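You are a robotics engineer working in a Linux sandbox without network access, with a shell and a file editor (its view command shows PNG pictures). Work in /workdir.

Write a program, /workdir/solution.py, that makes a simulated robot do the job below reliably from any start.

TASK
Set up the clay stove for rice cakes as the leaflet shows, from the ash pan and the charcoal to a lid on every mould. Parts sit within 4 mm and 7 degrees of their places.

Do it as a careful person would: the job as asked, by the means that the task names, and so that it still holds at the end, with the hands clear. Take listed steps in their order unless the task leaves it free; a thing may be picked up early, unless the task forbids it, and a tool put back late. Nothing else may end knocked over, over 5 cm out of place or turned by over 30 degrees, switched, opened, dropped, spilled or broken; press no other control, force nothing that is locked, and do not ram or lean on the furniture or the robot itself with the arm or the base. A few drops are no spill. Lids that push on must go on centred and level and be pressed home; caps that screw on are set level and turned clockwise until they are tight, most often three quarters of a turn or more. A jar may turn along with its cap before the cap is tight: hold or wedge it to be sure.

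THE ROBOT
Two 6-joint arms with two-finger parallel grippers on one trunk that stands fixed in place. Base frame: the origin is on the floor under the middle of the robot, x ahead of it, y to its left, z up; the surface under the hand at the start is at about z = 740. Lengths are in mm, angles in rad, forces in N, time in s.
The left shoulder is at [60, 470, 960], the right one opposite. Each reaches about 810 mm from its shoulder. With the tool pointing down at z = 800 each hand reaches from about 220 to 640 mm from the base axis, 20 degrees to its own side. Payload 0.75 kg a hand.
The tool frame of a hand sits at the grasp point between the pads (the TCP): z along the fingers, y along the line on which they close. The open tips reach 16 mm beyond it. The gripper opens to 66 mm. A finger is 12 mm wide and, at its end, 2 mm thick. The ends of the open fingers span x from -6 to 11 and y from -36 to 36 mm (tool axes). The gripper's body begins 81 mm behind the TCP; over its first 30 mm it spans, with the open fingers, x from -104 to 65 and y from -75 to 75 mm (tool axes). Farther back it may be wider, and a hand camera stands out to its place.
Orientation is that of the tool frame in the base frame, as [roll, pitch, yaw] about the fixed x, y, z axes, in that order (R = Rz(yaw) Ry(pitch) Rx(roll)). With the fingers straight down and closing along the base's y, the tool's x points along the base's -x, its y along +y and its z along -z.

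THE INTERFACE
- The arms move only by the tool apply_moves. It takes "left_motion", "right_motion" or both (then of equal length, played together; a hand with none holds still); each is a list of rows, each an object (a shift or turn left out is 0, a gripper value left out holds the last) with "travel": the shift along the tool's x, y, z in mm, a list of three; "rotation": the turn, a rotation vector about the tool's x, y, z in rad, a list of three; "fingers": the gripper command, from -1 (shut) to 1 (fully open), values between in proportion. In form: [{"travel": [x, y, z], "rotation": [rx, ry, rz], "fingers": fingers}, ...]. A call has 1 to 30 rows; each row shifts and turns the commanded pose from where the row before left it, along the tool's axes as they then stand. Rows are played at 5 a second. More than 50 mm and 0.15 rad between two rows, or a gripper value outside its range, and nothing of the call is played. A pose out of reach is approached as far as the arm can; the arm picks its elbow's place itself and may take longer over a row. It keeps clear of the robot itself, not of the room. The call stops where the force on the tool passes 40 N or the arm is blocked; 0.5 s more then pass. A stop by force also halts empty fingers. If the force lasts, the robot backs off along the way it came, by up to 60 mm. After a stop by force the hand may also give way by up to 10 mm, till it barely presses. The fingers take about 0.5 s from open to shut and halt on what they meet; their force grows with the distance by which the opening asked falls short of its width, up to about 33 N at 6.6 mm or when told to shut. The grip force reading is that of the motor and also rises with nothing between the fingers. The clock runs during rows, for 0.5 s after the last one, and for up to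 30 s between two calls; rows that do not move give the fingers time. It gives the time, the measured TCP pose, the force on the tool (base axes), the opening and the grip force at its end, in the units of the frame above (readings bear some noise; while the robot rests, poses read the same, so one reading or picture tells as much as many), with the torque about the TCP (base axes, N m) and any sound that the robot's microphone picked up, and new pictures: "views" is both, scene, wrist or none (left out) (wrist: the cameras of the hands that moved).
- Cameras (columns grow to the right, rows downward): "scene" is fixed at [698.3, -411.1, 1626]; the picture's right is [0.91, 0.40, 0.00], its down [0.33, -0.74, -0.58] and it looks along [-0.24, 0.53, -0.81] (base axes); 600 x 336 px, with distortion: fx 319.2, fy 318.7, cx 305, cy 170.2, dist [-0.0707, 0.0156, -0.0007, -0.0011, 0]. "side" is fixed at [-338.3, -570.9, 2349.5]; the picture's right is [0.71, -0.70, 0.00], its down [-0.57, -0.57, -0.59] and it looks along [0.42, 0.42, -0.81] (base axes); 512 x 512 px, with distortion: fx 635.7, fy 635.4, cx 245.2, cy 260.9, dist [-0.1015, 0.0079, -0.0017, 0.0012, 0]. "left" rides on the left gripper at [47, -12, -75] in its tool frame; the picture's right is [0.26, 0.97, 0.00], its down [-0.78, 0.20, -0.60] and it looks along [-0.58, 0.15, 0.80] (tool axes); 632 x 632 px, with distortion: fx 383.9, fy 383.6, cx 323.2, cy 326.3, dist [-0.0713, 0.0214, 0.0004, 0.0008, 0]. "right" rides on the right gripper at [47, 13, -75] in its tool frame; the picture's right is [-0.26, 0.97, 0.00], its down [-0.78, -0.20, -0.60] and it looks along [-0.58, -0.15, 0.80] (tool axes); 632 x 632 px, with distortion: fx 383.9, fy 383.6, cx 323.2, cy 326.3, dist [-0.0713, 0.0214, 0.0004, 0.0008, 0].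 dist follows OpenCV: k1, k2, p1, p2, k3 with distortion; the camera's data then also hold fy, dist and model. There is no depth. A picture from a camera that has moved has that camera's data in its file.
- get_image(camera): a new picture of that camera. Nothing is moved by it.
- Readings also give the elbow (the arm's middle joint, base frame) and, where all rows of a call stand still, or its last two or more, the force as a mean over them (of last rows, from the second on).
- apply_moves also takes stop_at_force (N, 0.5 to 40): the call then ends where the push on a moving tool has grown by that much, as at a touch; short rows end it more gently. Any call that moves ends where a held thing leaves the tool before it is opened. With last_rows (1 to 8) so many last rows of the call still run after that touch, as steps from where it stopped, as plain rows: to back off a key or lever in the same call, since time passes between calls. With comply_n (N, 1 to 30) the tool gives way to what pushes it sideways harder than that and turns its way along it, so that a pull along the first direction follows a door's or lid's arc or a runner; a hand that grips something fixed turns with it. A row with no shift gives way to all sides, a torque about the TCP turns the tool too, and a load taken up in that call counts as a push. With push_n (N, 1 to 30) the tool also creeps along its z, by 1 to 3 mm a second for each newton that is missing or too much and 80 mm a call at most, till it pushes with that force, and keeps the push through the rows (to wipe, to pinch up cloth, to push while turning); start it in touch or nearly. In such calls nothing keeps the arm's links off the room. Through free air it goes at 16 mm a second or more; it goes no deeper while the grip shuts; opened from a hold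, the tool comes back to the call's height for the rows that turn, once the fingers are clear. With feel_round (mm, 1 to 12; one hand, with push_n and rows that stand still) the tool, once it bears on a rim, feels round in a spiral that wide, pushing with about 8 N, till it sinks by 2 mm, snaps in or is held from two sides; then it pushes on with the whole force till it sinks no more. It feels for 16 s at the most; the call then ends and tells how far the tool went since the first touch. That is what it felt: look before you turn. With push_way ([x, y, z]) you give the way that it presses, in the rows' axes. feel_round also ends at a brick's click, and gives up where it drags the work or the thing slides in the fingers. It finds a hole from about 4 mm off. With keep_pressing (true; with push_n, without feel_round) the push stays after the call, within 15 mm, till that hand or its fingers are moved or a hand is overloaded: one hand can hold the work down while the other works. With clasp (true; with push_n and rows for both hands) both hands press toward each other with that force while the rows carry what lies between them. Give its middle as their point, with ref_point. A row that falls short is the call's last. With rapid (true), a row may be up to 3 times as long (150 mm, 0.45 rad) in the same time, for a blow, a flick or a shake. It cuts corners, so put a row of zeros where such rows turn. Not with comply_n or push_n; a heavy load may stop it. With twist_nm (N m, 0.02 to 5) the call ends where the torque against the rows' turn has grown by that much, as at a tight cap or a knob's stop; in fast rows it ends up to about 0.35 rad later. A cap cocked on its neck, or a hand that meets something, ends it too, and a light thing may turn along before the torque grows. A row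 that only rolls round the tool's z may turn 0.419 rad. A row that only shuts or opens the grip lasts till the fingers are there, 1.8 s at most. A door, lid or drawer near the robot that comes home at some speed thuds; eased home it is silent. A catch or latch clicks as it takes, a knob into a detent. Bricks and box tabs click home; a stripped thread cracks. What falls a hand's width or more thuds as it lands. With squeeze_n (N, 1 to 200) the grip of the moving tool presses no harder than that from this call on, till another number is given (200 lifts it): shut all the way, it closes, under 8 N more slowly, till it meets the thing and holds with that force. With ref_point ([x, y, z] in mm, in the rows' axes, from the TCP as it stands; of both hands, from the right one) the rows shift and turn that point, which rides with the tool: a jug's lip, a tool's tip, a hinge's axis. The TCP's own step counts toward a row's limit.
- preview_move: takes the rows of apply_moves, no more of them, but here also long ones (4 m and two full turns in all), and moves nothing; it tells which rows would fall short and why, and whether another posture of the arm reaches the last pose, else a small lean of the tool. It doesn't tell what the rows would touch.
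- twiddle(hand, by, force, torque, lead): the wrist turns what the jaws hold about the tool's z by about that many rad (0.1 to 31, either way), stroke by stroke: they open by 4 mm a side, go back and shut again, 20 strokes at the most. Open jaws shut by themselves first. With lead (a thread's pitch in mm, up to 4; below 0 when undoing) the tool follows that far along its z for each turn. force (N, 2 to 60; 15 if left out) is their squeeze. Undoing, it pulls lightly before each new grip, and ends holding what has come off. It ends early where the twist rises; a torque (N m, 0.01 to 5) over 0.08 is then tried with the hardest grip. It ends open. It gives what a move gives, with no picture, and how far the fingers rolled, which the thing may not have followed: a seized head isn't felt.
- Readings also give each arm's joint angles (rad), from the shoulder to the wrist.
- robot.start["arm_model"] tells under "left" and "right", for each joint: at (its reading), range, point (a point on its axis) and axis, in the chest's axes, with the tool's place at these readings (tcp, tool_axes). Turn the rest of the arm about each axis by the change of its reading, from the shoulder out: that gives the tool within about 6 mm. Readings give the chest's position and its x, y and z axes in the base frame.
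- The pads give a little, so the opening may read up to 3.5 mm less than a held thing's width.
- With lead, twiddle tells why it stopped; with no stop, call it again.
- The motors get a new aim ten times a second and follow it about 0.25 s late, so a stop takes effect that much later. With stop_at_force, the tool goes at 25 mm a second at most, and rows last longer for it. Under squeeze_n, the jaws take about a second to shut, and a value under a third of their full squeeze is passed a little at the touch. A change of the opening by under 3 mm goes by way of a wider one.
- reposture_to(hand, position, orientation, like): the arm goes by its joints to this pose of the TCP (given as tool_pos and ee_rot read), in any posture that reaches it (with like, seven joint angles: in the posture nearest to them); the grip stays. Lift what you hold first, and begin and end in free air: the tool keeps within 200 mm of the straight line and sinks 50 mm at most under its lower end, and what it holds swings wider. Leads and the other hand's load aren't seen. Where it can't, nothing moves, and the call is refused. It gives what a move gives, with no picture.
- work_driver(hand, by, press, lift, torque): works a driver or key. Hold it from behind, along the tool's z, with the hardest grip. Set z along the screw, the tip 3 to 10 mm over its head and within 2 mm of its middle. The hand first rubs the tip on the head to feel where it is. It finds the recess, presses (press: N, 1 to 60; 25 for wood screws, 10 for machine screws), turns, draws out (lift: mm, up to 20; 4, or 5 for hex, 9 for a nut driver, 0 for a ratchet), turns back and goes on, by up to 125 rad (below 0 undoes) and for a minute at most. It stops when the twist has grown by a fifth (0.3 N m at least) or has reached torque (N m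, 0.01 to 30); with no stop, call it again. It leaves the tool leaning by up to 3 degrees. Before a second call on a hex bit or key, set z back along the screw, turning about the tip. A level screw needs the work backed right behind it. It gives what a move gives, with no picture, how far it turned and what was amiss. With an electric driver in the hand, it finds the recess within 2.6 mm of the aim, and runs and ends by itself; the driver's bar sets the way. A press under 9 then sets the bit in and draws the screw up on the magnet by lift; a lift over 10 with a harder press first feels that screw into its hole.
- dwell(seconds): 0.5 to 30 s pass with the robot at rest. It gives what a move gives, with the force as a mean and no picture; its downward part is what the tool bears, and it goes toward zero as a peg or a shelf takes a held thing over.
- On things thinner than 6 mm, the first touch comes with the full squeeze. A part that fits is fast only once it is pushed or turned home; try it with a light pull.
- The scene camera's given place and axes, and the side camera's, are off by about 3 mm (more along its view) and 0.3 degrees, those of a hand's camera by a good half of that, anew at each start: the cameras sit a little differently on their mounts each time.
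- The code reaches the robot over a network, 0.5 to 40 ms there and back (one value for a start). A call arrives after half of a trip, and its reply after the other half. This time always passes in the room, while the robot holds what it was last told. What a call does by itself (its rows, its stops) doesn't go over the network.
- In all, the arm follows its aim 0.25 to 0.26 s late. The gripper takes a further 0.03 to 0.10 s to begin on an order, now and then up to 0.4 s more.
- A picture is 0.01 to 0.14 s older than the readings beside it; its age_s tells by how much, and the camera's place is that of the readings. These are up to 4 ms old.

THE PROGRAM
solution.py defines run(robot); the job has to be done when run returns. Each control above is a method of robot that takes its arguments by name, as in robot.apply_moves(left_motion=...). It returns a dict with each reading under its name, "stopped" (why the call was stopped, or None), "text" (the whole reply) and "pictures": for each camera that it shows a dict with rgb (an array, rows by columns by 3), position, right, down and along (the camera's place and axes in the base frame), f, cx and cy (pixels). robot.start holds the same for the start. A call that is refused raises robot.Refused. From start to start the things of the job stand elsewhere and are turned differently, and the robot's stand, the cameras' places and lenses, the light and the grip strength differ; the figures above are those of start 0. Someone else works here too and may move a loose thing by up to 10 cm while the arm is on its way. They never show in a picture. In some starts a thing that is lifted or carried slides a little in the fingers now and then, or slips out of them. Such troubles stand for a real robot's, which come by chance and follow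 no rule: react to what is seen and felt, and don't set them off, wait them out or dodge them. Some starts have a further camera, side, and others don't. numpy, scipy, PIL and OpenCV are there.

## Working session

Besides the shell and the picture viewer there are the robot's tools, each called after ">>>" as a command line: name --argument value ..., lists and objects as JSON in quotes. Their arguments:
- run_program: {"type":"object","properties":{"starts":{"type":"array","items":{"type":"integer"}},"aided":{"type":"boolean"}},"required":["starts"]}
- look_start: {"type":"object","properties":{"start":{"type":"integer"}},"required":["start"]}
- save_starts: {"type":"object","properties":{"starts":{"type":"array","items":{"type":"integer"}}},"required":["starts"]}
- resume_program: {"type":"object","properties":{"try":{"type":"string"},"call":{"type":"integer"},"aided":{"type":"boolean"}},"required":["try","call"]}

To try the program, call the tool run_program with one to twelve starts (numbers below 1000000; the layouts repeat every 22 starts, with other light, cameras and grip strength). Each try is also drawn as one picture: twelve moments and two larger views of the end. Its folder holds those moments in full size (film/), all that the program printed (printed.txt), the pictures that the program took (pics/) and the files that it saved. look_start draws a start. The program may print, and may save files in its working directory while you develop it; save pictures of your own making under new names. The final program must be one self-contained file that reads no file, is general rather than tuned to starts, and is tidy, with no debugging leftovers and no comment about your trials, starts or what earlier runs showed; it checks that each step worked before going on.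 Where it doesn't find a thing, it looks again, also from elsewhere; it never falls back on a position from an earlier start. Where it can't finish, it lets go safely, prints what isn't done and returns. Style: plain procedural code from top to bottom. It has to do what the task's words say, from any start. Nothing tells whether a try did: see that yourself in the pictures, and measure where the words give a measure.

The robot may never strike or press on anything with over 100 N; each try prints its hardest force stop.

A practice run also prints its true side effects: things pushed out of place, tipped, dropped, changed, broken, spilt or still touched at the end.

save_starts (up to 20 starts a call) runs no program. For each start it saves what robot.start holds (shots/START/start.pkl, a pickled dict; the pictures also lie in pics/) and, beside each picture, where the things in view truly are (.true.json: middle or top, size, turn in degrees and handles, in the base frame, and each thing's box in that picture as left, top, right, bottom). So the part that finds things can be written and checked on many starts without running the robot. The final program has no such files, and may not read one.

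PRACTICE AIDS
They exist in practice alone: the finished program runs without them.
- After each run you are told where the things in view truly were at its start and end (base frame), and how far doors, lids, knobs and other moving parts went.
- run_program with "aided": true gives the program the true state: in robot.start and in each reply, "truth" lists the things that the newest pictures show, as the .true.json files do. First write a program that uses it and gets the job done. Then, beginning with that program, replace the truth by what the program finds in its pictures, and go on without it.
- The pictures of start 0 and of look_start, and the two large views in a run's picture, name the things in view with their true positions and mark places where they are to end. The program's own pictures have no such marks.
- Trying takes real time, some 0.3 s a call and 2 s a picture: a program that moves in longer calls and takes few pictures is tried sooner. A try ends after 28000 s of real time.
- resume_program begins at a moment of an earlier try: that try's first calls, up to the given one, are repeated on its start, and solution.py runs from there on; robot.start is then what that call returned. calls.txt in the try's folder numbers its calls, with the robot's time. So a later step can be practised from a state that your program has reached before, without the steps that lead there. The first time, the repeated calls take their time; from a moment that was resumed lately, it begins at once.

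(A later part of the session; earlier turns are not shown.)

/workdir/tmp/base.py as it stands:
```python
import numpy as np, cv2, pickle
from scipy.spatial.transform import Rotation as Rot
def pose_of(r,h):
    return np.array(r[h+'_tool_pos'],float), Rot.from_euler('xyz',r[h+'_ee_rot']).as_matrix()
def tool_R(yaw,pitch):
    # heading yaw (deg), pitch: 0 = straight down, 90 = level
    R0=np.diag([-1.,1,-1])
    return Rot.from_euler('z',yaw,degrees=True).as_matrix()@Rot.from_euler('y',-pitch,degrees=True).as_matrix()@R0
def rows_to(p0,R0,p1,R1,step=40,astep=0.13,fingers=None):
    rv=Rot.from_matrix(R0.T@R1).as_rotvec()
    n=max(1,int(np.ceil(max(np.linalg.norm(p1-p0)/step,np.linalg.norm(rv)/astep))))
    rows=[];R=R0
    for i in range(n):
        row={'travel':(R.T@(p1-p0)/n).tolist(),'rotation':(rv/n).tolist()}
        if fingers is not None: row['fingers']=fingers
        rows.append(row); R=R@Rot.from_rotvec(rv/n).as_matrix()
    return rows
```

```bash
cd /workdir; python3 -c "
from PIL import Image
P='runs/003_start0/pics/'
a=Image.open(P+'002_left.png').rotate(180); b=Image.open(P+'003_left.png').rotate(180); c=Image.open(P+'004_left.png').rotate(180)
W=Image.new('RGB',(632*3,632))
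for k,i in enumerate((a,b,c)): W.paste(i,(632*k,0))
W.save('tmp/m.png')
"
```

```text
(no output)
```

View /workdir/tmp/m.png

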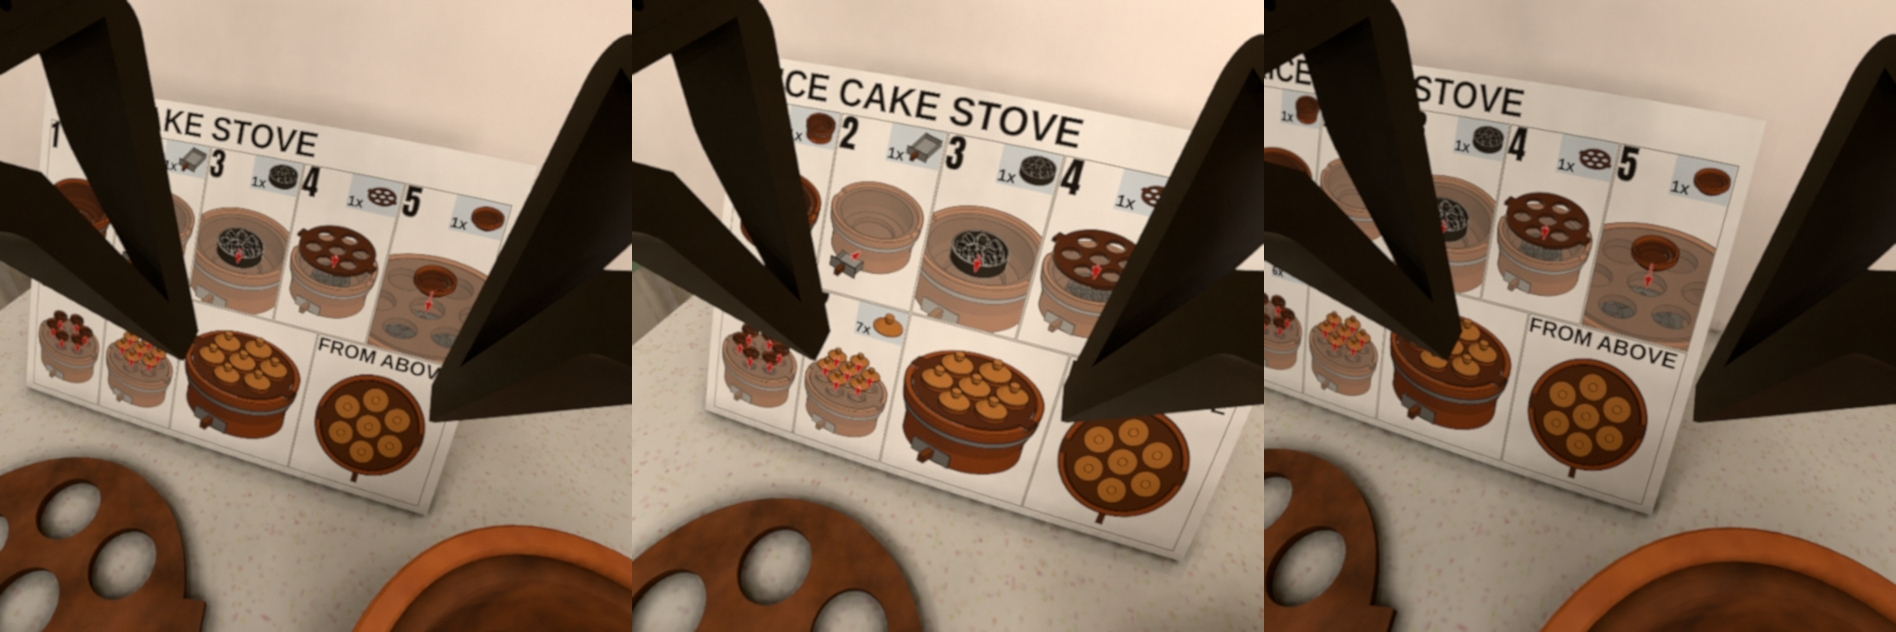

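```bash
cd /workdir; python3 -c "
from PIL import Image
P='runs/003_start0/pics/'
fs=['006','007','010','012','014','015']
W=Image.new('RGB',(632*3,632*2))
for k,f in enumerate(fs): W.paste(Image.open(P+f+'_left.png').rotate(180),(632*(k%3),632*(k//3)))
W.save('tmp/m.png')
"
```

```text
(no output)
```

View /workdir/tmp/m.png

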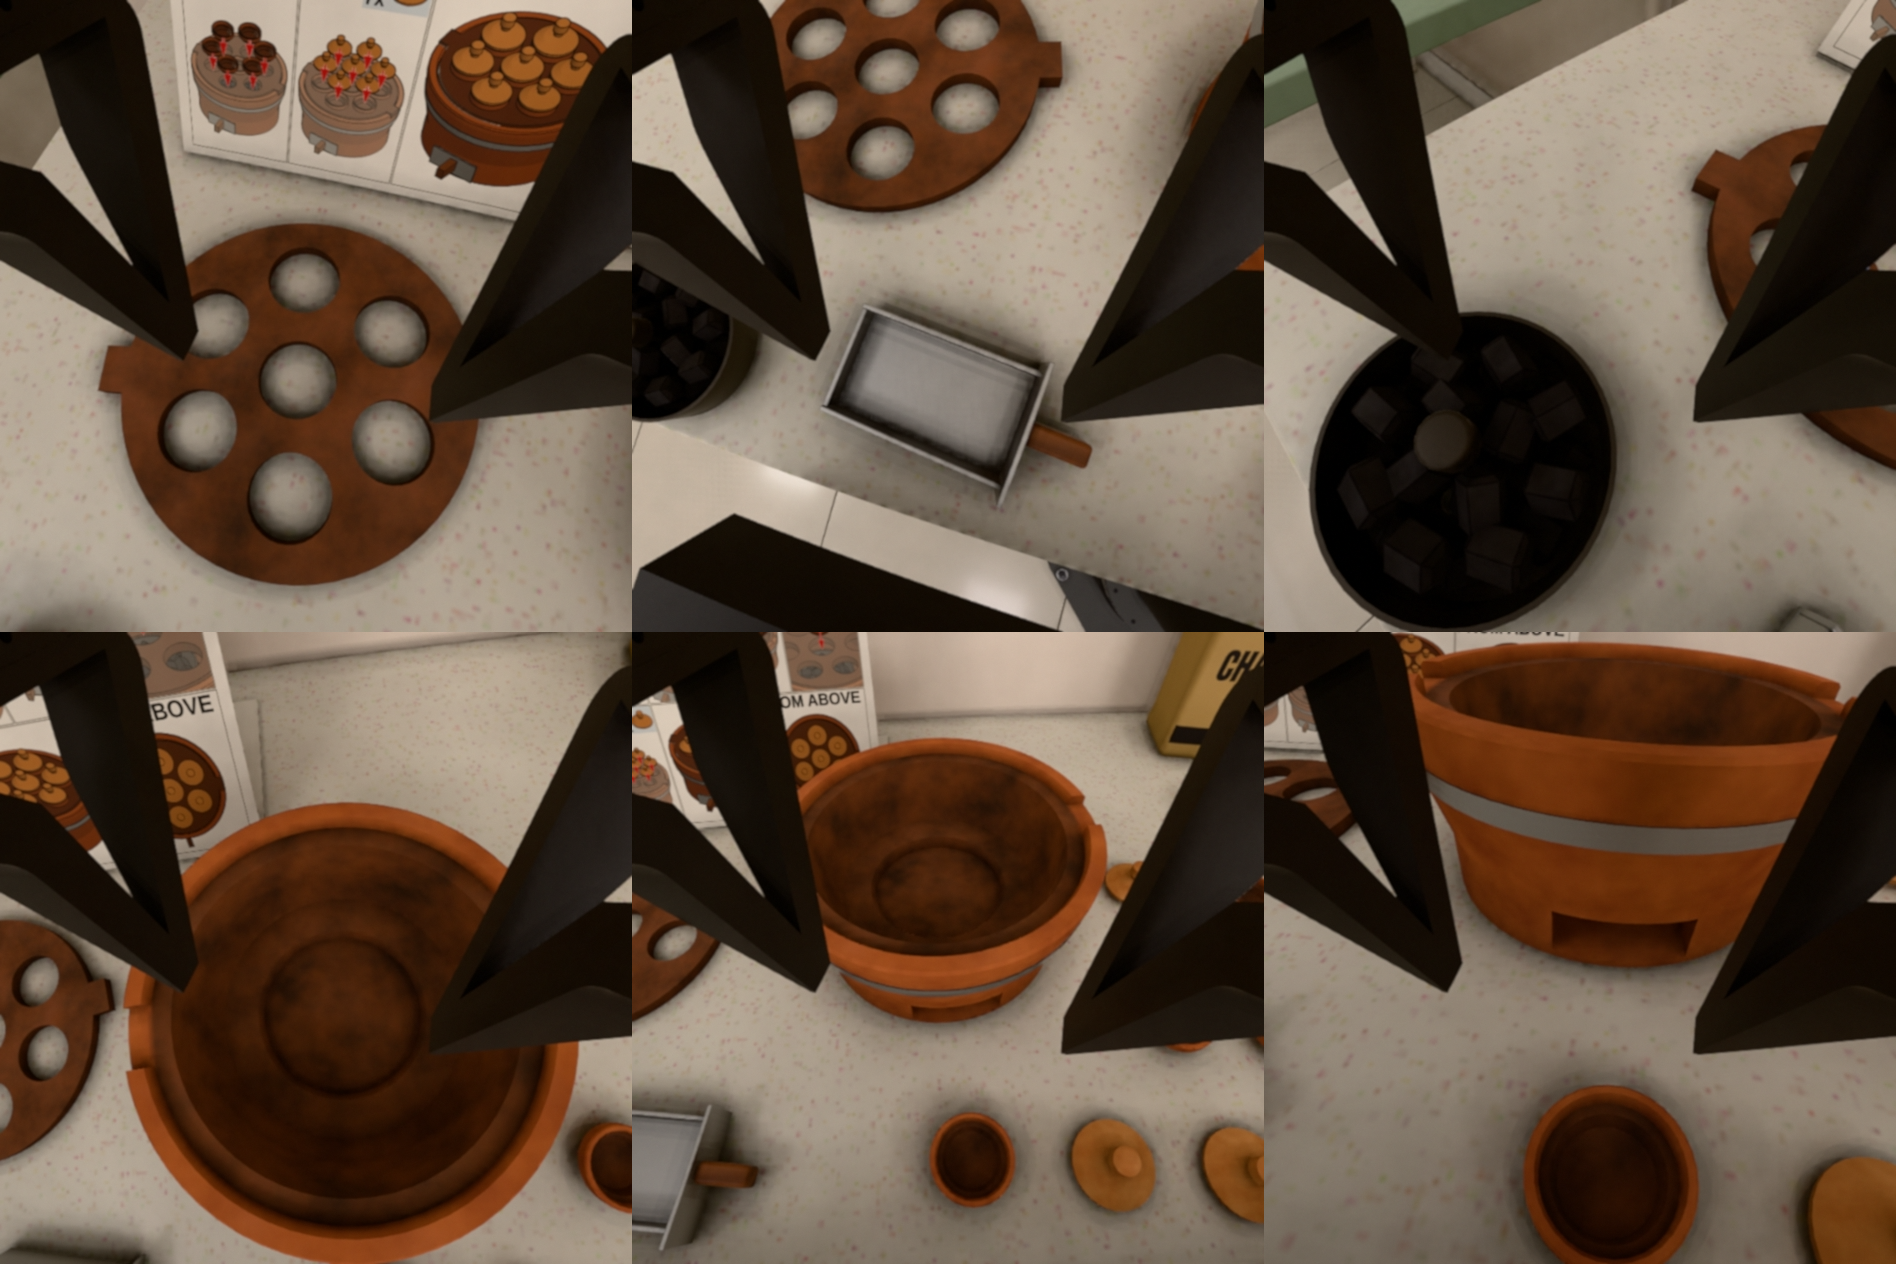

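```bash
cd /workdir; python3 -c "
from PIL import Image
import json
W=Image.new('RGB',(1800,1200))
for k,s in enumerate((1,3,6)):
    for j,c in enumerate(('side','scene')):
        t=[t for t in json.load(open(f'shots/{s}/pics/000_{c}.true.json'))['things'] if t['name']=='clay stove'][0]
        b=t['box']; cx=(b[0]+b[2])//2; cy=(b[1]+b[3])//2
        W.paste(Image.open(f'shots/{s}/pics/000_{c}.png').crop((cx-100,cy-100,cx+100,cy+100)).resize((600,600),Image.LANCZOS),(600*k,600*j))
W.resize((1350,900),Image.LANCZOS).save('tmp/m.png')
for s in range(22):
    print(s,[ (c,json.load(open(f'shots/{s}/pics/000_{c}.json'))['position'],json.load(open(f'shots/{s}/pics/000_{c}.json'))['f']) for c in ('scene','side')], json.load(open(f'shots/{s}/pics/000_left.json'))['f'])
"
```

```text
0 [('scene', [698.3, -411.1, 1626.0], 319.2), ('side', [-338.3, -570.9, 2349.5], 635.7)] 383.9
1 [('scene', [519.1, -1173.1, 1675.9], 425.7), ('side', [-593.9, 1702.7, 2177.1], 635.7)] 383.9
2 [('scene', [764.8, -631.5, 1448.3], 327.6), ('side', [276.8, 1124.9, 1448.3], 438.9)] 383.9
3 [('scene', [-521.4, -542.5, 1619.1], 425.7), ('side', [-142.2, 1533.2, 1619.1], 599.5)] 383.9
4 [('scene', [220.9, 955.3, 1702.0], 278.2), ('side', [738.4, -471.7, 1702.0], 465.4)] 383.9
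5 [('scene', [323.0, 1198.7, 1611.7], 282.0), ('side', [779.6, -373.1, 1611.7], 471.6)] 383.9
6 [('scene', [227.4, 1115.2, 1499.7], 293.4), ('side', [739.4, 1696.2, 1903.3], 635.7)] 383.9
7 [('scene', [107.2, 1196.3, 1532.4], 316.2), ('side', [-46.0, 1726.7, 2050.4], 635.7)] 383.9
8 [('scene', [161.4, 1399.1, 1764.8], 404.0), ('side', [704.2, -262.4, 1750.1], 456.2)] 383.9
9 [('scene', [-8.9, 1087.6, 1583.8], 310.4), ('side', [702.8, -480.7, 1583.8], 486.8)] 383.9
10 [('scene', [229.3, 1146.8, 1430.8], 323.1), ('side', [-434.9, 1565.1, 1819.7], 635.7)] 383.9
11 [('scene', [764.2, -357.3, 1788.6], 319.9), ('side', [72.4, 1146.5, 1906.6], 550.2)] 383.9
12 [('scene', [698.3, -467.8, 1608.4], 338.6), ('side', [116.0, 893.1, 1778.6], 403.6)] 383.9
13 [('scene', [221.9, 1069.2, 1555.0], 317.7), ('side', [539.1, -789.4, 1767.2], 635.7)] 383.9
14 [('scene', [-79.3, 1035.1, 1570.9], 317.6), ('side', [765.9, 870.0, 1736.2], 461.5)] 383.9
15 [('scene', [-683.0, -1449.9, 2196.1], 425.7), ('side', [133.8, 1119.6, 1489.1], 427.8)] 383.9
16 [('scene', [164.5, 1128.7, 1512.9], 312.9), ('side', [-521.9, -1042.0, 1912.3], 635.7)] 383.9
17 [('scene', [-66.9, 1296.2, 1761.6], 402.6), ('side', [672.2, 1076.1, 1551.1], 444.4)] 383.9
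18 [('scene', [9.5, -730.4, 1941.6], 387.8), ('side', [764.3, 1078.0, 1941.6], 617.2)] 383.9
19 [('scene', [154.1, 1077.3, 1554.8], 333.2), ('side', [31.1, 1684.3, 1977.8], 635.7)] 383.9
20 [('scene', [204.4, 1046.3, 1540.8], 305.4), ('side', [768.0, 771.5, 1726.5], 427.2)] 383.9
21 [('scene', [-5.5, 1068.0, 1600.1], 294.9), ('side', [269.2, 1623.8, 2197.7], 635.7)] 383.9
```

View /workdir/tmp/m.png

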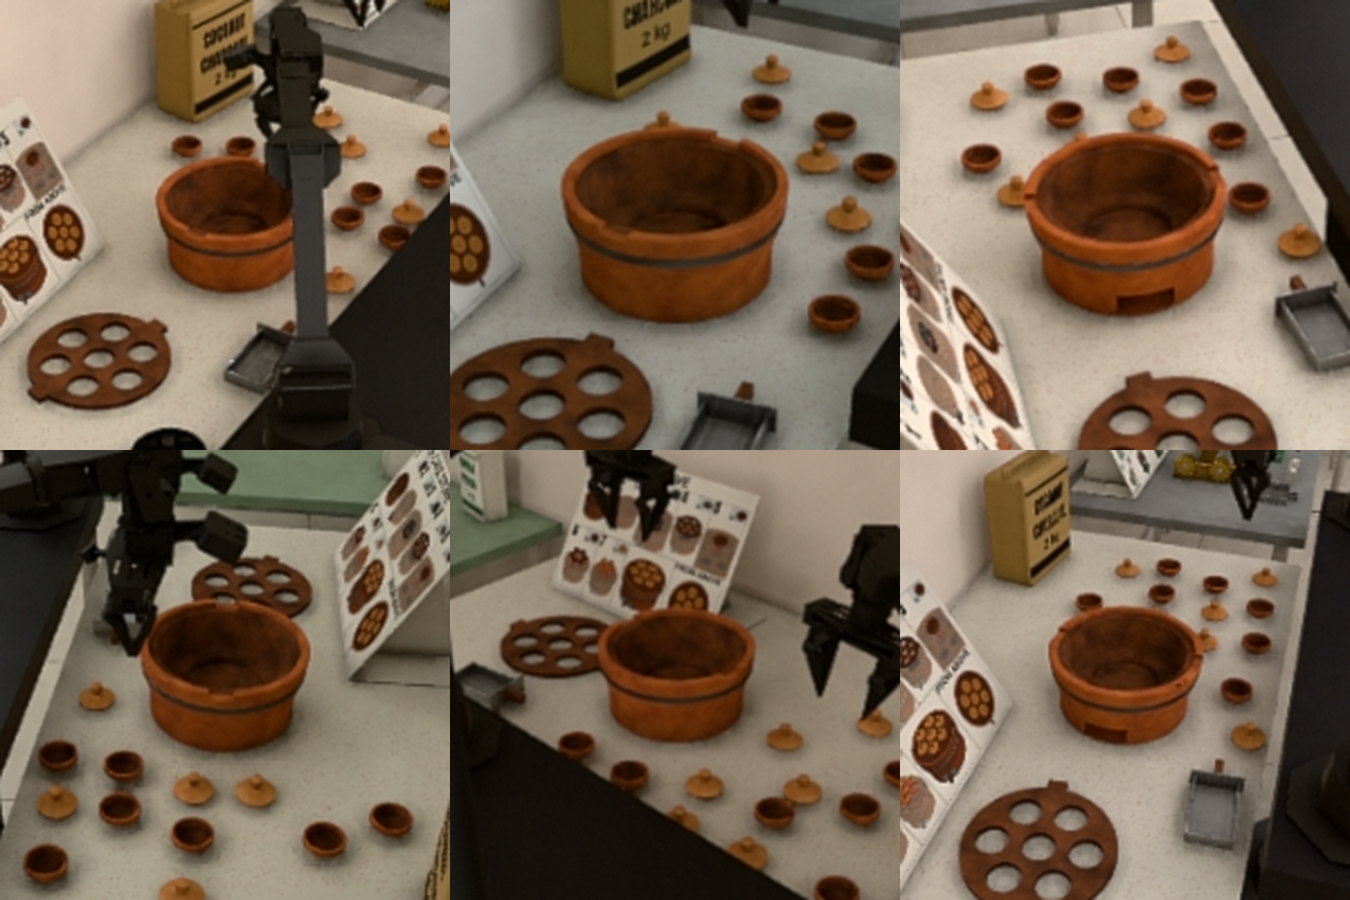

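>>> look_start --start 1

```text
clock: 0.0
left_tool_pos: [353.5, 24.4, 1016.3]
left_ee_rot: [3.129, -0.009, 3.14]
left_force: [-0.4, -0.3, 0.7]
left_wrist_torque: [0.03, 0.05, 0.03]
left_opening: 66.1
left_grip_force: 0.1
left_joint angles: [0.988, 0.735, 0.0, 0.592, 0.002, 1.831, 0.986]
left_elbow: [194.2, 264.1, 1143.6]
right_tool_pos: [386.5, -302.3, 1089.6]
right_ee_rot: [-3.136, -0.009, -3.14]
right_force: [-0.1, -0.1, 0.8]
right_wrist_torque: [0.03, 0.02, 0.0]
right_opening: 65.9
right_grip_force: 0.0
right_joint angles: [0.475, 0.038, 0.0, 1.426, 0.0, 1.689, 0.473]
right_elbow: [123.2, -434.6, 1256.4]
chest position: [0.0, 0.2, 959.9]
chest axes: [[1.0, -0.0002, 0.0], [0.0002, 1.0, 0.0], [0.0, 0.0, 1.0]]
pictures: runs/004_start1/pics/000_scene.png, runs/004_start1/pics/000_right.png, runs/004_start1/pics/000_left.png, runs/004_start1/pics/000_side.png
```

```bash
cd /workdir; cat > tmp/kin.py <<'E'
import numpy as np
from scipy.spatial.transform import Rotation as Rot
def rx(a): c,s=np.cos(a),np.sin(a); return np.array([[1,0,0],[0,c,-s],[0,s,c]])
def ry(a): c,s=np.cos(a),np.sin(a); return np.array([[c,0,s],[0,1,0],[-s,0,c]])
def rz(a): c,s=np.cos(a),np.sin(a); return np.array([[c,-s,0],[s,c,0],[0,0,1]])
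SG={'left':np.array([-1,1,1,-1,1,-1.]),'right':np.array([1,1,1,1,1,1.])}
SH={'left':np.array([60,470,960.]),'right':np.array([60,-470,960.])}
TOOL=np.array([[0,0,1],[0,1,0],[-1,0,0.]])
def fk(h,q,off=(0,0,0),L=(300,60,300,199.7)):
    R=rz(q[0])@ry(q[1]+off[0]); p=SH[h]+R@[L[1],0,L[0]]
    R=R@ry(q[2]+off[1]); p=p+R@[L[2],0,0]
    R=R@rx(q[3])@ry(q[4]+off[2])@rx(q[5])
    return p+R@[L[3],0,0],R@TOOL
def qof(r,h): return np.delete(np.array(r[h+'_joint angles']),2)*SG[h]
E
cat > tmp/t1.py <<'E'
import sys; sys.path.insert(0,'tmp')
from kin import *; from base import *
from scipy.optimize import least_squares
log=pickle.load(open('runs/003_start0/log.pkl','rb'))
log+= [pickle.load(open(f'shots/{s}/start.pkl','rb')) for s in range(22)]
def res(x):
    o=[]
    for r in log:
        for h in('left','right'):
            p,R=fk(h,qof(r,h),x[:3],x[3:]); P,Q=pose_of(r,h)
            o+=list(p-P)+list(Rot.from_matrix(R@Q.T).as_rotvec()*300)
    return np.array(o)
s=least_squares(res,[0,0,0,300,60,300,199.7]); print(s.x, np.abs(s.fun).reshape(-1,6).max(0), s.fun.reshape(-1,6).std(0))
for r in log[:3]+log[-3:]:
  for h in r['pictures']:
    if h in('left','right'):
        c=r['pictures'][h]; P,Q=pose_of(r,h)
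        print(h,np.round(Q.T@(c['position']-P),2),np.round(Q.T@c['right'],4),np.round(Q.T@c['along'],4),c['cx'],c['cy'],c['dist'])
E
python3 tmp/t1.py
```

```text
[ 3.00737324e-01 -1.87173968e+00  2.79667380e-05  3.03965885e+02
 -3.20152043e+01  3.00133068e+02  1.99731031e+02] [0.53960368 0.61340954 0.96527605 0.995428   0.75953774 0.97492919] [0.25631669 0.25319853 0.35886959 0.34452997 0.30616178 0.43164982]
left [ 47.5  -12.86 -75.97] [0.2573 0.9664 0.0015] [-0.576   0.1522  0.8031] 323.2 326.3 [-0.0713  0.0214  0.0004  0.0008  0.    ]
left [ 47.4  -12.47 -76.23] [2.572e-01 9.663e-01 8.000e-04] [-0.5762  0.1526  0.8029] 323.2 326.3 [-0.0713  0.0214  0.0004  0.0008  0.    ]
left [ 47.5  -12.87 -75.96] [0.2559 0.9667 0.0014] [-0.5765  0.1514  0.803 ] 323.2 326.3 [-0.0713  0.0214  0.0004  0.0008  0.    ]
right [ 47.33  12.56 -76.58] [-2.576e-01  9.663e-01  5.000e-04] [-0.5767 -0.154   0.8023] 323.2 326.3 [-0.0713  0.0214  0.0004  0.0008  0.    ]
left [ 47.34 -12.17 -75.81] [ 0.255   0.9669 -0.001 ] [-0.5776  0.1531  0.8018] 323.2 326.3 [-0.0713  0.0214  0.0004  0.0008  0.    ]
right [ 47.36  12.42 -76.09] [-0.256   0.9666  0.0013] [-0.5772 -0.1539  0.8019] 323.2 326.3 [-0.0713  0.0214  0.0004  0.0008  0.    ]
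left [ 47.3  -12.07 -75.77] [ 2.557e-01  9.667e-01 -3.000e-04] [-0.5767  0.1528  0.8027] 323.2 326.3 [-0.0713  0.0214  0.0004  0.0008  0.    ]
right [ 47.52  12.61 -76.83] [-2.571e-01  9.664e-01  2.000e-04] [-0.578  -0.154   0.8014] 323.2 326.3 [-0.0713  0.0214  0.0004  0.0008  0.    ]
left [ 46.56 -12.02 -76.07] [2.544e-01 9.670e-01 8.000e-04] [-0.5775  0.1512  0.8023] 323.2 326.3 [-0.0713  0.0214  0.0004  0.0008  0.    ]
```

```bash
cd /workdir; cat > tmp/kin.py <<'E'
import numpy as np
from scipy.spatial.transform import Rotation as Rot
def rx(a): c,s=np.cos(a),np.sin(a); return np.array([[1,0,0],[0,c,-s],[0,s,c]])
def ry(a): c,s=np.cos(a),np.sin(a); return np.array([[c,0,s],[0,1,0],[-s,0,c]])
def rz(a): c,s=np.cos(a),np.sin(a); return np.array([[c,-s,0],[s,c,0],[0,0,1]])
SG={'left':np.array([-1,1,1,-1,1,-1.]),'right':np.array([1,1,1,1,1,1.])}
SH={'left':np.array([60,470,960.]),'right':np.array([60,-470,960.])}
TOOL=np.array([[0,0,1],[0,1,0],[-1,0,0.]])
LO=np.array([-3.054,-1.815,0.035,-3.054,-1.832,-3.054]);HI=np.array([3.054,1.221,3.106,3.054,2.199,3.054])
def fk(h,q):
    R=rz(q[0])@ry(q[1]); p=SH[h]+R@[60,0,300]
    R=R@ry(q[2]-np.pi/2); p=p+R@[300,0,0]
    R=R@rx(q[3])@ry(q[4])@rx(q[5])
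    return p+R@[199.7,0,0],R@TOOL
def qof(r,h): return np.delete(np.array(r[h+'_joint angles']),2)*SG[h]
def ik(h,p,R):
    w=p-R[:,2]*199.7-SH[h]; a=np.hypot(60,300); d=np.linalg.norm(w)
    if d>a+300-0.01: return None
    q0=np.arctan2(w[1],w[0]); r=np.hypot(w[0],w[1])
    q1=np.arctan2(r,w[2])-np.arccos((a*a+d*d-300**2)/(2*a*d))-np.arctan2(60,300)
    q2=np.pi-np.arccos((a*a+300**2-d*d)/(2*a*300))+np.arctan2(60,300)
    M=(rz(q0)@ry(q1+q2-np.pi/2)).T@R@TOOL.T
    q4=np.arccos(np.clip(M[0,0],-1,1)); q3=np.arctan2(M[1,0],-M[2,0]); q5=np.arctan2(M[0,1],M[0,2])
    return np.array([q0,q1,q2,q3,q4,q5])
E
cat tmp/base.py tmp/kin.py > solution.py; cat >> solution.py <<'E'
def run(robot):
    r=robot.start
    cmd={h:pose_of(r,h) for h in('left','right')}
    log=[]
    def go(h,p,R,views='wrist',tag='',fingers=None,**k):
        p=np.array(p,float)
        q=ik(h,p,R)
        if q is None or (q<LO).any() or (q>HI).any(): print('skip',tag,p,q); return
        rows=rows_to(*cmd[h],p,R,fingers=fingers)+[{}]*2
        while rows:
            r=robot.apply_moves(**{h+'_motion':rows[:30]},views=views if len(rows)<=30 else 'none',**k); rows=rows[30:]
        cmd[h]=(p,R)
        r.pop('truth',None); r['tag']=tag; r['hand']=h; r['qcmd']=q
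        if r['stopped']: print(tag,r['stopped'])
        log.append(r)
        return r
    def look(h,t,d,yaw,pitch,tag,**k):
        R=tool_R(yaw,pitch); s=1 if h=='right' else -1
        return go(h,np.array(t,float)-R@(np.array([47,12.5*s,-76])+d*np.array([-0.3,-0.1*s,0.95])),R,tag=tag,**k)
    rng=np.random.default_rng(0)
    P=[491,609,745]
    go('left',[450,560,1000],tool_R(0,0),views='none')
    for i in range(26):
        look('left',P+rng.normal(size=3)*[15,15,0],rng.uniform(210,330),rng.uniform(-10,70) if i<18 else rng.uniform(-150,150),rng.uniform(-25,25),'plate')
    go('left',[350,500,1000],tool_R(0,0),views='none')
    for yaw,pitch,d in((0,-15,200),(90,-15,200),(90,20,200),(-90,20,200),(0,10,180),(140,15,180)):
        look('left',[273,493,756],d,yaw,pitch,'pan')
    go('left',[300,600,950],tool_R(30,0),views='none')
    for yaw,pitch,d in((30,-15,200),(90,10,190),(90,30,200),(30,15,190)):
        look('left',[261,692,768],d,yaw,pitch,'basket')
    go('left',[350,400,1050],tool_R(0,0),views='none')
    for yaw,pitch,d in((-20,-20,330),(-20,0,300),(-90,0,300),(-90,20,320),(60,0,300),(-20,25,320),(-100,-15,280)):
        look('left',[486,277,840],d,yaw,pitch,'stove')
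    go('left',[300,277,1000],tool_R(0,0),views='none')
    go('left',[300,277,880],tool_R(0,0),tag='stove')
    go('left',[310,277,820],tool_R(0,20),tag='stove')
    go('left',[330,290,790],tool_R(-15,30),tag='stove')
    go('left',[300,277,860],tool_R(0,20),tag='closed',fingers=-1)
    go('left',[300,277,1000],tool_R(0,0),views='none',fingers=1)
    for t in ([479,-47,751],[399,-139,757]):
        for yaw,pitch,d in((50,-15,170),(50,0,150),(50,20,160),(50,40,170),(50,55,190)):
            look('right',t,d,yaw,pitch,'small')
    go('right',[400,-100,1000],tool_R(50,0),views='none')
    go('left',[400,200,1000],tool_R(0,0),views='none')
    go('right',[380,-50,1050],tool_R(90,45),tag='hand')
    go('left',[400,200,1000],tool_R(-90,0),views='none')
    go('right',[380,-50,1050],tool_R(90,45),tag='hand')
    pickle.dump(log,open('log.pkl','wb'))
E
```

```text
(no output)
```

>>> run_program --starts '[0]'

```text
start 0: the program ran to its end; ended at 159 s after 64 calls; force stops 0; side effects: none; picture: runs/005_start0/film.png
truly, at the start (base frame, mm): clay stove middle [486.0, 277.0, 800.0], turned -85.0 degrees; ash pan middle [273.0, 493.0, 756.0], turned -6.0 degrees; charcoal basket middle [261.0, 692.0, 768.0], turned 138.0 degrees; mould plate middle [491.0, 609.0, 745.0], turned -77.0 degrees; clay mould middle [270.0, 266.0, 751.0], turned -61.0 degrees; mould lid middle [258.0, -22.0, 757.0], turned -52.0 degrees; clay mould middle [278.0, -109.0, 751.0], turned -95.0 degrees; mould lid middle [260.0, 166.0, 757.0], turned -103.0 degrees; clay mould middle [346.0, -4.0, 751.0], turned -86.0 degrees; mould lid middle [399.0, -139.0, 757.0], turned -101.0 degrees; clay mould middle [360.0, 84.0, 751.0], turned -92.0 degrees; mould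 lid middle [313.0, -196.0, 757.0], turned -81.0 degrees; clay mould middle [479.0, -47.0, 751.0], turned -42.0 degrees; mould lid middle [514.0, 69.0, 757.0], turned -90.0 degrees; clay mould middle [635.0, -81.0, 751.0], turned -171.0 degrees; mould lid middle [529.0, -198.0, 757.0], turned 41.0 degrees
truly, at the end (base frame, mm): clay stove middle [486.0, 277.0, 800.0], turned -85.0 degrees; ash pan middle [273.0, 493.0, 756.0], turned -6.0 degrees; charcoal basket middle [261.0, 692.0, 768.0], turned 138.0 degrees; mould plate middle [491.0, 609.0, 745.0], turned -77.0 degrees; clay mould middle [270.0, 266.0, 751.0], turned -61.0 degrees; mould lid middle [258.0, -22.0, 757.0], turned -52.0 degrees; clay mould middle [278.0, -109.0, 751.0], turned -95.0 degrees; mould lid middle [260.0, 166.0, 757.0], turned -103.0 degrees; clay mould middle [346.0, -4.0, 751.0], turned -86.0 degrees; mould lid middle [399.0, -139.0, 757.0], turned -101.0 degrees; clay mould middle [360.0, 84.0, 751.0], turned -92.0 degrees; mould lid middle [313.0, -196.0, 757.0], turned -81.0 degrees; clay mould middle [479.0, -47.0, 751.0], turned -42.0 degrees; mould lid middle [514.0, 69.0, 757.0], turned -90.0 degrees; clay mould middle [635.0, -81.0, 751.0], turned -171.0 degrees; mould lid middle [529.0, -198.0, 757.0], turned 41.0 degrees
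skip plate [556.21416089 654.44714068 974.65233937] None
skip stove [ 509.40246019  246.66655675 1080.96204489] None
skip small [487.29352464 -30.115405   834.62193433] None
skip small [ 335.31032087 -204.79019904  808.74721716] [ 0.68810023  0.36980056  2.58432143  2.92532311  0.77616865 -3.09275001]
```

```bash
ls /workdir/runs
```

```text
003_start0
004_start1
005_start0
```

```bash
cd /workdir; cat > tmp/lm.py <<'E'
import sys,pickle,numpy as np,cv2
# montage of log pictures: run tag cols scale [indices]
log=pickle.load(open(sys.argv[1],'rb')); tags=sys.argv[2].split(','); cols=int(sys.argv[3]); sc=float(sys.argv[4])
sel=[(i,r) for i,r in enumerate(log) if r.get('tag') in tags and r['pictures']]
if len(sys.argv)>5: sel=[(i,log[i]) for i in map(int,sys.argv[5:])]
n=int(632*sc); W=np.zeros((n*((len(sel)+cols-1)//cols),n*cols,3),np.uint8)
for k,(i,r) in enumerate(sel):
    im=cv2.resize(r['pictures'][r['hand']]['rgb'][::-1,::-1],(n,n),interpolation=cv2.INTER_AREA)
    im=(255*(im/255.)**0.75).astype(np.uint8)
    cv2.putText(im,str(i),(5,20),0,0.7,(0,255,0),2)
    W[k//cols*n:k//cols*n+n,k%cols*n:k%cols*n+n]=im
cv2.imwrite('tmp/m.png',W[...,::-1])
E
python3 tmp/lm.py runs/005_start0/log.pkl small,hand,closed 4 0.7
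```

```text
(no output)
```

View /workdir/tmp/m.png

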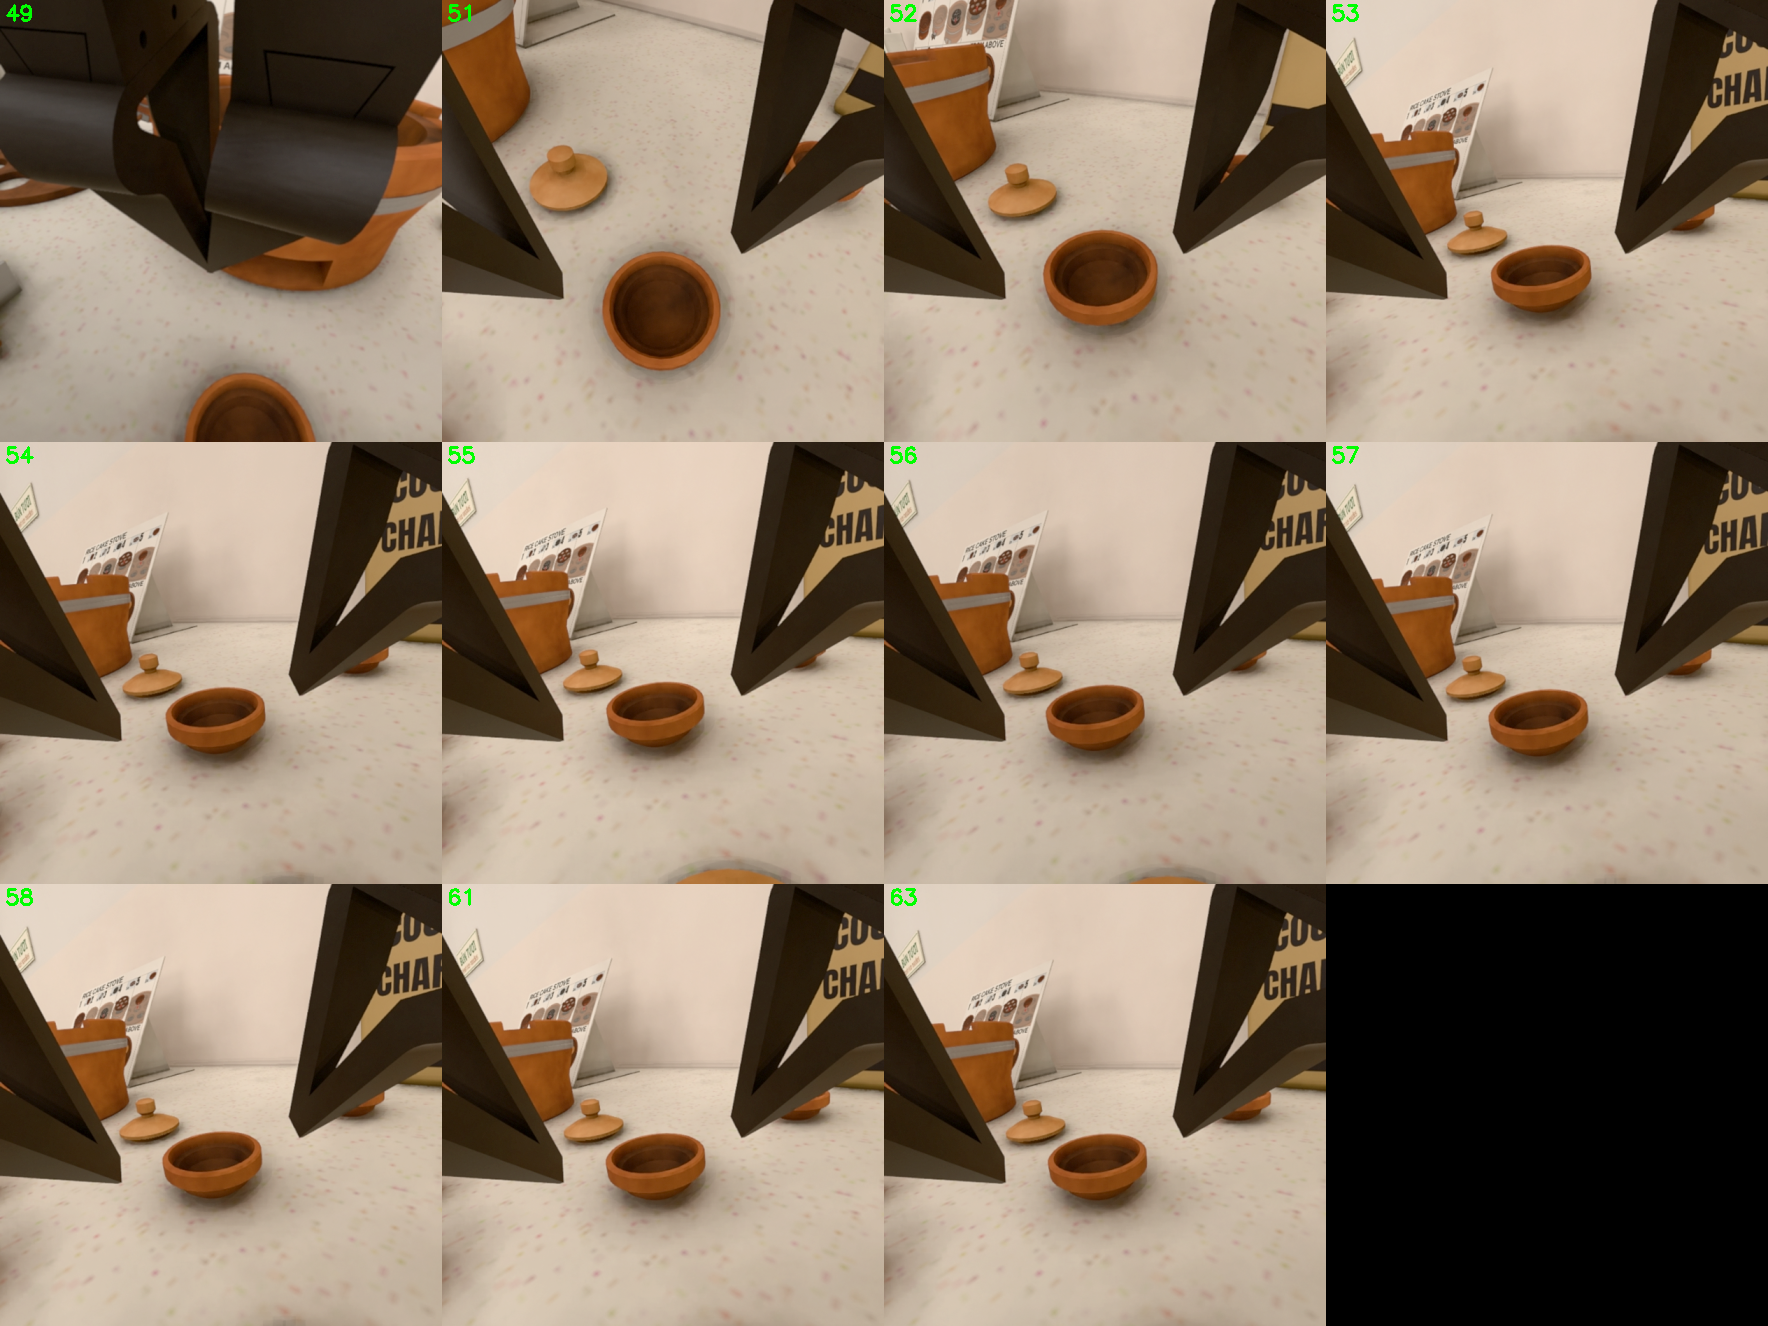

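```bash
cd /workdir; cat > tmp/t2.py <<'E'
import sys; sys.path.insert(0,'tmp')
from kin import *; from base import *
np.set_printoptions(precision=2,suppress=True,linewidth=160)
log=pickle.load(open('runs/005_start0/log.pkl','rb'))
for i in (53,54,55): print(i,[l for l in log[i]['text'].split('\n') if not l.startswith(('left','chest'))])
t=0
for i,r in enumerate(log):
    h=r['hand']
    if i%2==0 or i>50: print(i,r['tag'],round(r['clock']-t,1),np.degrees(r['qcmd']).round(0),np.degrees(qof(r,h)-r['qcmd']),r[h+'_force'],[k for k in r if not k.startswith(('left','right','chest'))][3:-4])
    t=r['clock']
E
python3 tmp/t2.py
```

```text
53 ['clock: 147.3', 'right_tool_pos: [436.9, -88.3, 802.5]', 'right_ee_rot: [3.134, 0.677, -2.269]', 'right_force: [8.0, 6.1, -7.9]', 'right_mean force: [7.39, 5.75, -6.69]', 'right_wrist_torque: [0.01, 0.2, 0.18]', 'right_opening: 65.6', 'right_grip_force: 0.0', 'right_joint angles: [0.764, 0.567, 0.0, 1.843, 0.913, 0.096, -0.997]', 'right_elbow: [212.4, -324.0, 1182.2]', "right joints allow a turn about the tool's z of: [4.189, -2.094]"]
54 ['clock: 148.2', 'right_tool_pos: [435.7, -88.7, 802.6]', 'right_ee_rot: [3.136, 0.689, -2.263]', 'right_force: [6.7, 6.1, -6.8]', 'right_wrist_torque: [0.02, 0.19, 0.16]', 'right_opening: 65.6', 'right_grip_force: 0.1', 'right_joint angles: [0.764, 0.564, 0.0, 1.855, 1.114, 0.087, -1.201]', 'right_elbow: [210.5, -324.2, 1183.5]', "right hand out of reach, approached as far as the arm can: row 1 (row 1: the arm can't take that pose from this posture; short by 10.0 mm and 0.07 rad)", "right joints allow a turn about the tool's z of: [4.538, -1.92]"]
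55 ['clock: 149.0', 'right_tool_pos: [434.0, -91.3, 800.7]', 'right_ee_rot: [3.13, 0.672, -2.274]', 'right_force: [1.5, 3.2, -4.7]', 'right_wrist_torque: [-0.03, -0.16, -0.16]', 'right_opening: 65.6', 'right_grip_force: 0.1', 'right_joint angles: [0.763, 0.562, 0.0, 1.857, 0.96, 0.094, -1.042]', 'right_elbow: [211.3, -324.7, 1180.9]', "right hand out of reach, approached as far as the arm can: row 1 (row 1: the arm can't take that pose from this posture; short by 4.0 mm and 0.105 rad)", "right joints allow a turn about the tool's z of: [4.189, -2.094]"]
0  2.4 [13.  9. 91.  0. 81. 13.] [ 0.01 -0.28  0.08 -0.29  0.62  0.3 ] [-9.1, -2.5, -2.4] []
2 plate 1.6 [ 15.  16. 104.   2.  59. -45.] [-0.22 -0.5   0.41 -0.37 -0.26 -0.03] [-9.3, -3.2, -0.9] []
4 plate 1.5 [  7.   7.  98.   5.  68. -39.] [ 0.46  1.76  0.12 -0.78  0.05  0.74] [0.8, 0.4, -6.1] []
6 plate 1.3 [ 18.  27.  81.  -3.  81. -17.] [ 0.02 -0.17 -0.73 -0.52  0.75  0.7 ] [1.6, -0.4, 4.7] []
8 plate 2.5 [ 25.  54.  38. -13. 106. -36.] [-0.15 -0.19  0.52 -0.62 -0.34  0.45] [-19.4, -9.0, -2.5] []
10 plate 1.9 [ 14.   3. 113.  -0.  55.   0.] [ 0.35  1.33 -0.36 -0.9   0.61  0.71] [11.0, 3.3, -0.1] []
12 plate 2.0 [ 11.  20.  77.  -2.  84. -55.] [ 0.1  -0.48  0.76 -0.54 -0.32  0.57] [-11.3, -2.1, -2.9] []
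14 plate 2.1 [ -7.   5. 116.  27.  55. -86.] [ 0.16 -0.58  0.25 -0.71 -0.2   0.63] [-8.8, 2.5, -1.0] []
16 plate 2.5 [  0.  11. 116.  25.  43. -71.] [ 0.06 -0.64  0.37 -0.64 -0.2   0.48] [-7.8, 0.8, -1.0] []
18 plate 3.4 [ 17.  20. 100.   1.  60. -61.] [ 0.12 -0.31  0.25 -0.76  0.06  0.43] [-9.9, -2.4, 0.4] []
20 plate 5.4 [ 26.  28.  82. -15.  70. -85.] [ 0.02  2.31 -0.49 -0.7   0.47  0.7 ] [11.1, 5.8, -2.0] []
22 plate 2.5 [27. 12. 91. -2. 76. 67.] [ 0.03  1.99 -0.42 -0.22  0.48  0.11] [9.1, 3.3, -0.2] []
24 plate 5.4 [ 7. 38. 73. 15. 84. 44.] [ 0.1   2.16 -0.3  -0.53  0.1   0.  ] [15.4, 1.2, -2.3] []
26  4.2 [  6. -12. 114.   0.  77.   6.] [ 0.17  1.08 -0.47 -0.29 -0.07  0.4 ] [8.5, 0.7, -0.1] []
28 pan 3.6 [ 23.  -8. 141. -17.  55. -57.] [ 0.12  1.07 -0.46 -0.4   0.38  1.03] [8.3, 4.3, -2.3] []
30 pan 6.0 [ 35.  -3. 140. -20.  57. 137.] [-0.02 -0.47  0.14 -0.55  0.23  0.15] [-6.0, -5.7, -1.0] []
32 pan 4.8 [  -5.    3.  134.   10.   56. -152.] [-0.05 -0.71  0.07 -0.28  0.07  0.86] [-7.4, 0.4, 0.0] []
34 basket 1.5 [ 43.  11. 113.   4.  70.  12.] [-0.31  0.1  -0.08 -0.67  0.03  0.59] [-5.9, -6.9, 0.7] []
36 basket 1.5 [  14.   -7.  147.   47.   42. -112.] [ 0.63  0.46 -0.32 -0.88 -1.03  1.21] [5.9, 3.3, -3.3] []
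38  2.7 [-14. -12. 105.   0.  87. -14.] [ 0.45 -0.55 -0.02 -0.    0.19  0.85] [-7.0, 1.6, -5.6] []
40 stove 3.0 [-20.  15.  72.   0.  93.  70.] [-0.35 -0.6   0.33  0.17 -0.05 -0.05] [-10.9, 3.0, -4.9] []
42 stove 5.2 [-30.  26.  55.   0.  99. -90.] [-0.02 -0.64  0.63 -0.   -0.36  0.45] [-12.4, 7.9, -7.3] []
44 stove 3.4 [-32.  23.  64.  14.  98.  69.] [-0.22 -0.65  0.64  0.22 -0.02 -0.05] [-10.7, 7.9, -6.4] []
46 stove 1.6 [-39.   1. 125.   0.  53. -39.] [ 0.02 -1.18  0.25  0.29  0.27  0.19] [-0.1, -1.3, 5.1] []
48 stove 1.6 [ -42.   12.  146.  112.   14. -136.] [-0.21 -1.24  0.24 -1.72  0.2   2.19] [-1.5, 0.6, 2.1] []
50  1.8 [-39.  -8. 111.   0.  77. -39.] [-0.79  0.37  0.49  0.52 -0.03 -0.67] [-1.7, 1.0, -4.8] []
51 small 2.3 [46. 65. 27.  0. 87. -4.] [ 0.19  0.11 -0.61  0.    0.19  0.06] [-15.9, -16.1, -0.4] []
52 small 1.6 [45. 39. 79.  3. 41. -7.] [ 0.03  2.15 -0.99  0.22  0.54 -0.34] [10.3, 10.6, -2.7] []
53 small 1.8 [ 44.  31. 106.  53.   5. -58.] [ 0.02  1.64 -0.69 -0.68  0.47  0.56] [8.0, 6.1, -7.9] []
54 small 0.9 [  43.   31.  122.  168.   29. -173.] [   0.94    1.11  -15.9  -103.89  -23.75  104.51] [6.7, 6.1, -6.8] []
55 small 0.8 [46. 46. 62. -1. 87. -4.] [ -1.8  -13.79  44.58  56.16 -81.76 -55.43] [1.5, 3.2, -4.7] []
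56 small 0.8 [45. 34. 87.  0. 59. -5.] [ -0.92  -1.7   19.77  57.01 -54.5  -56.23] [5.9, 3.4, -5.6] []
57 small 0.7 [ 43.  20. 113.   5.  27. -11.] [  0.3   12.02  -6.56  61.18 -22.37 -60.28] [5.8, 5.4, -6.8] []
58 small 0.7 [  42.   16.  134.  151.   11. -158.] [  2.18  16.61 -27.94 -84.15  -6.44  86.53] [6.2, 4.6, -6.1] []
59  0.8 [47. 30. 58.  0. 92. -3.] [ -3.7    1.91  48.7   67.72 -87.31 -69.73] [6.6, 5.7, -6.2] []
60  1.7 [-38.  15.  81.   0.  83. -38.] [-0.45 -0.79  1.05  0.4  -0.36 -0.16] [-9.4, 6.7, -3.4] []
61 hand 0.7 [ 41.  13.  86.  40.  55. -65.] [  2.54  18.65  21.29  35.11 -50.75 -16.12] [6.6, 6.2, -6.7] []
62  3.6 [-38.  15.  81.   0.  83.  52.] [-0.45 -0.39  0.42  0.52  0.04 -0.27] [-0.4, -0.3, 1.2] []
63 hand 1.1 [ 41.  13.  86.  40.  55. -65.] [  2.54  18.48  21.58  42.79 -50.75 -23.68] [6.0, 5.2, -5.9] []
```

```bash
cd /workdir; python3 tmp/lm.py runs/005_start0/log.pkl x 3 0.9 29 30 32 36 37 48
```

```text
(no output)
```

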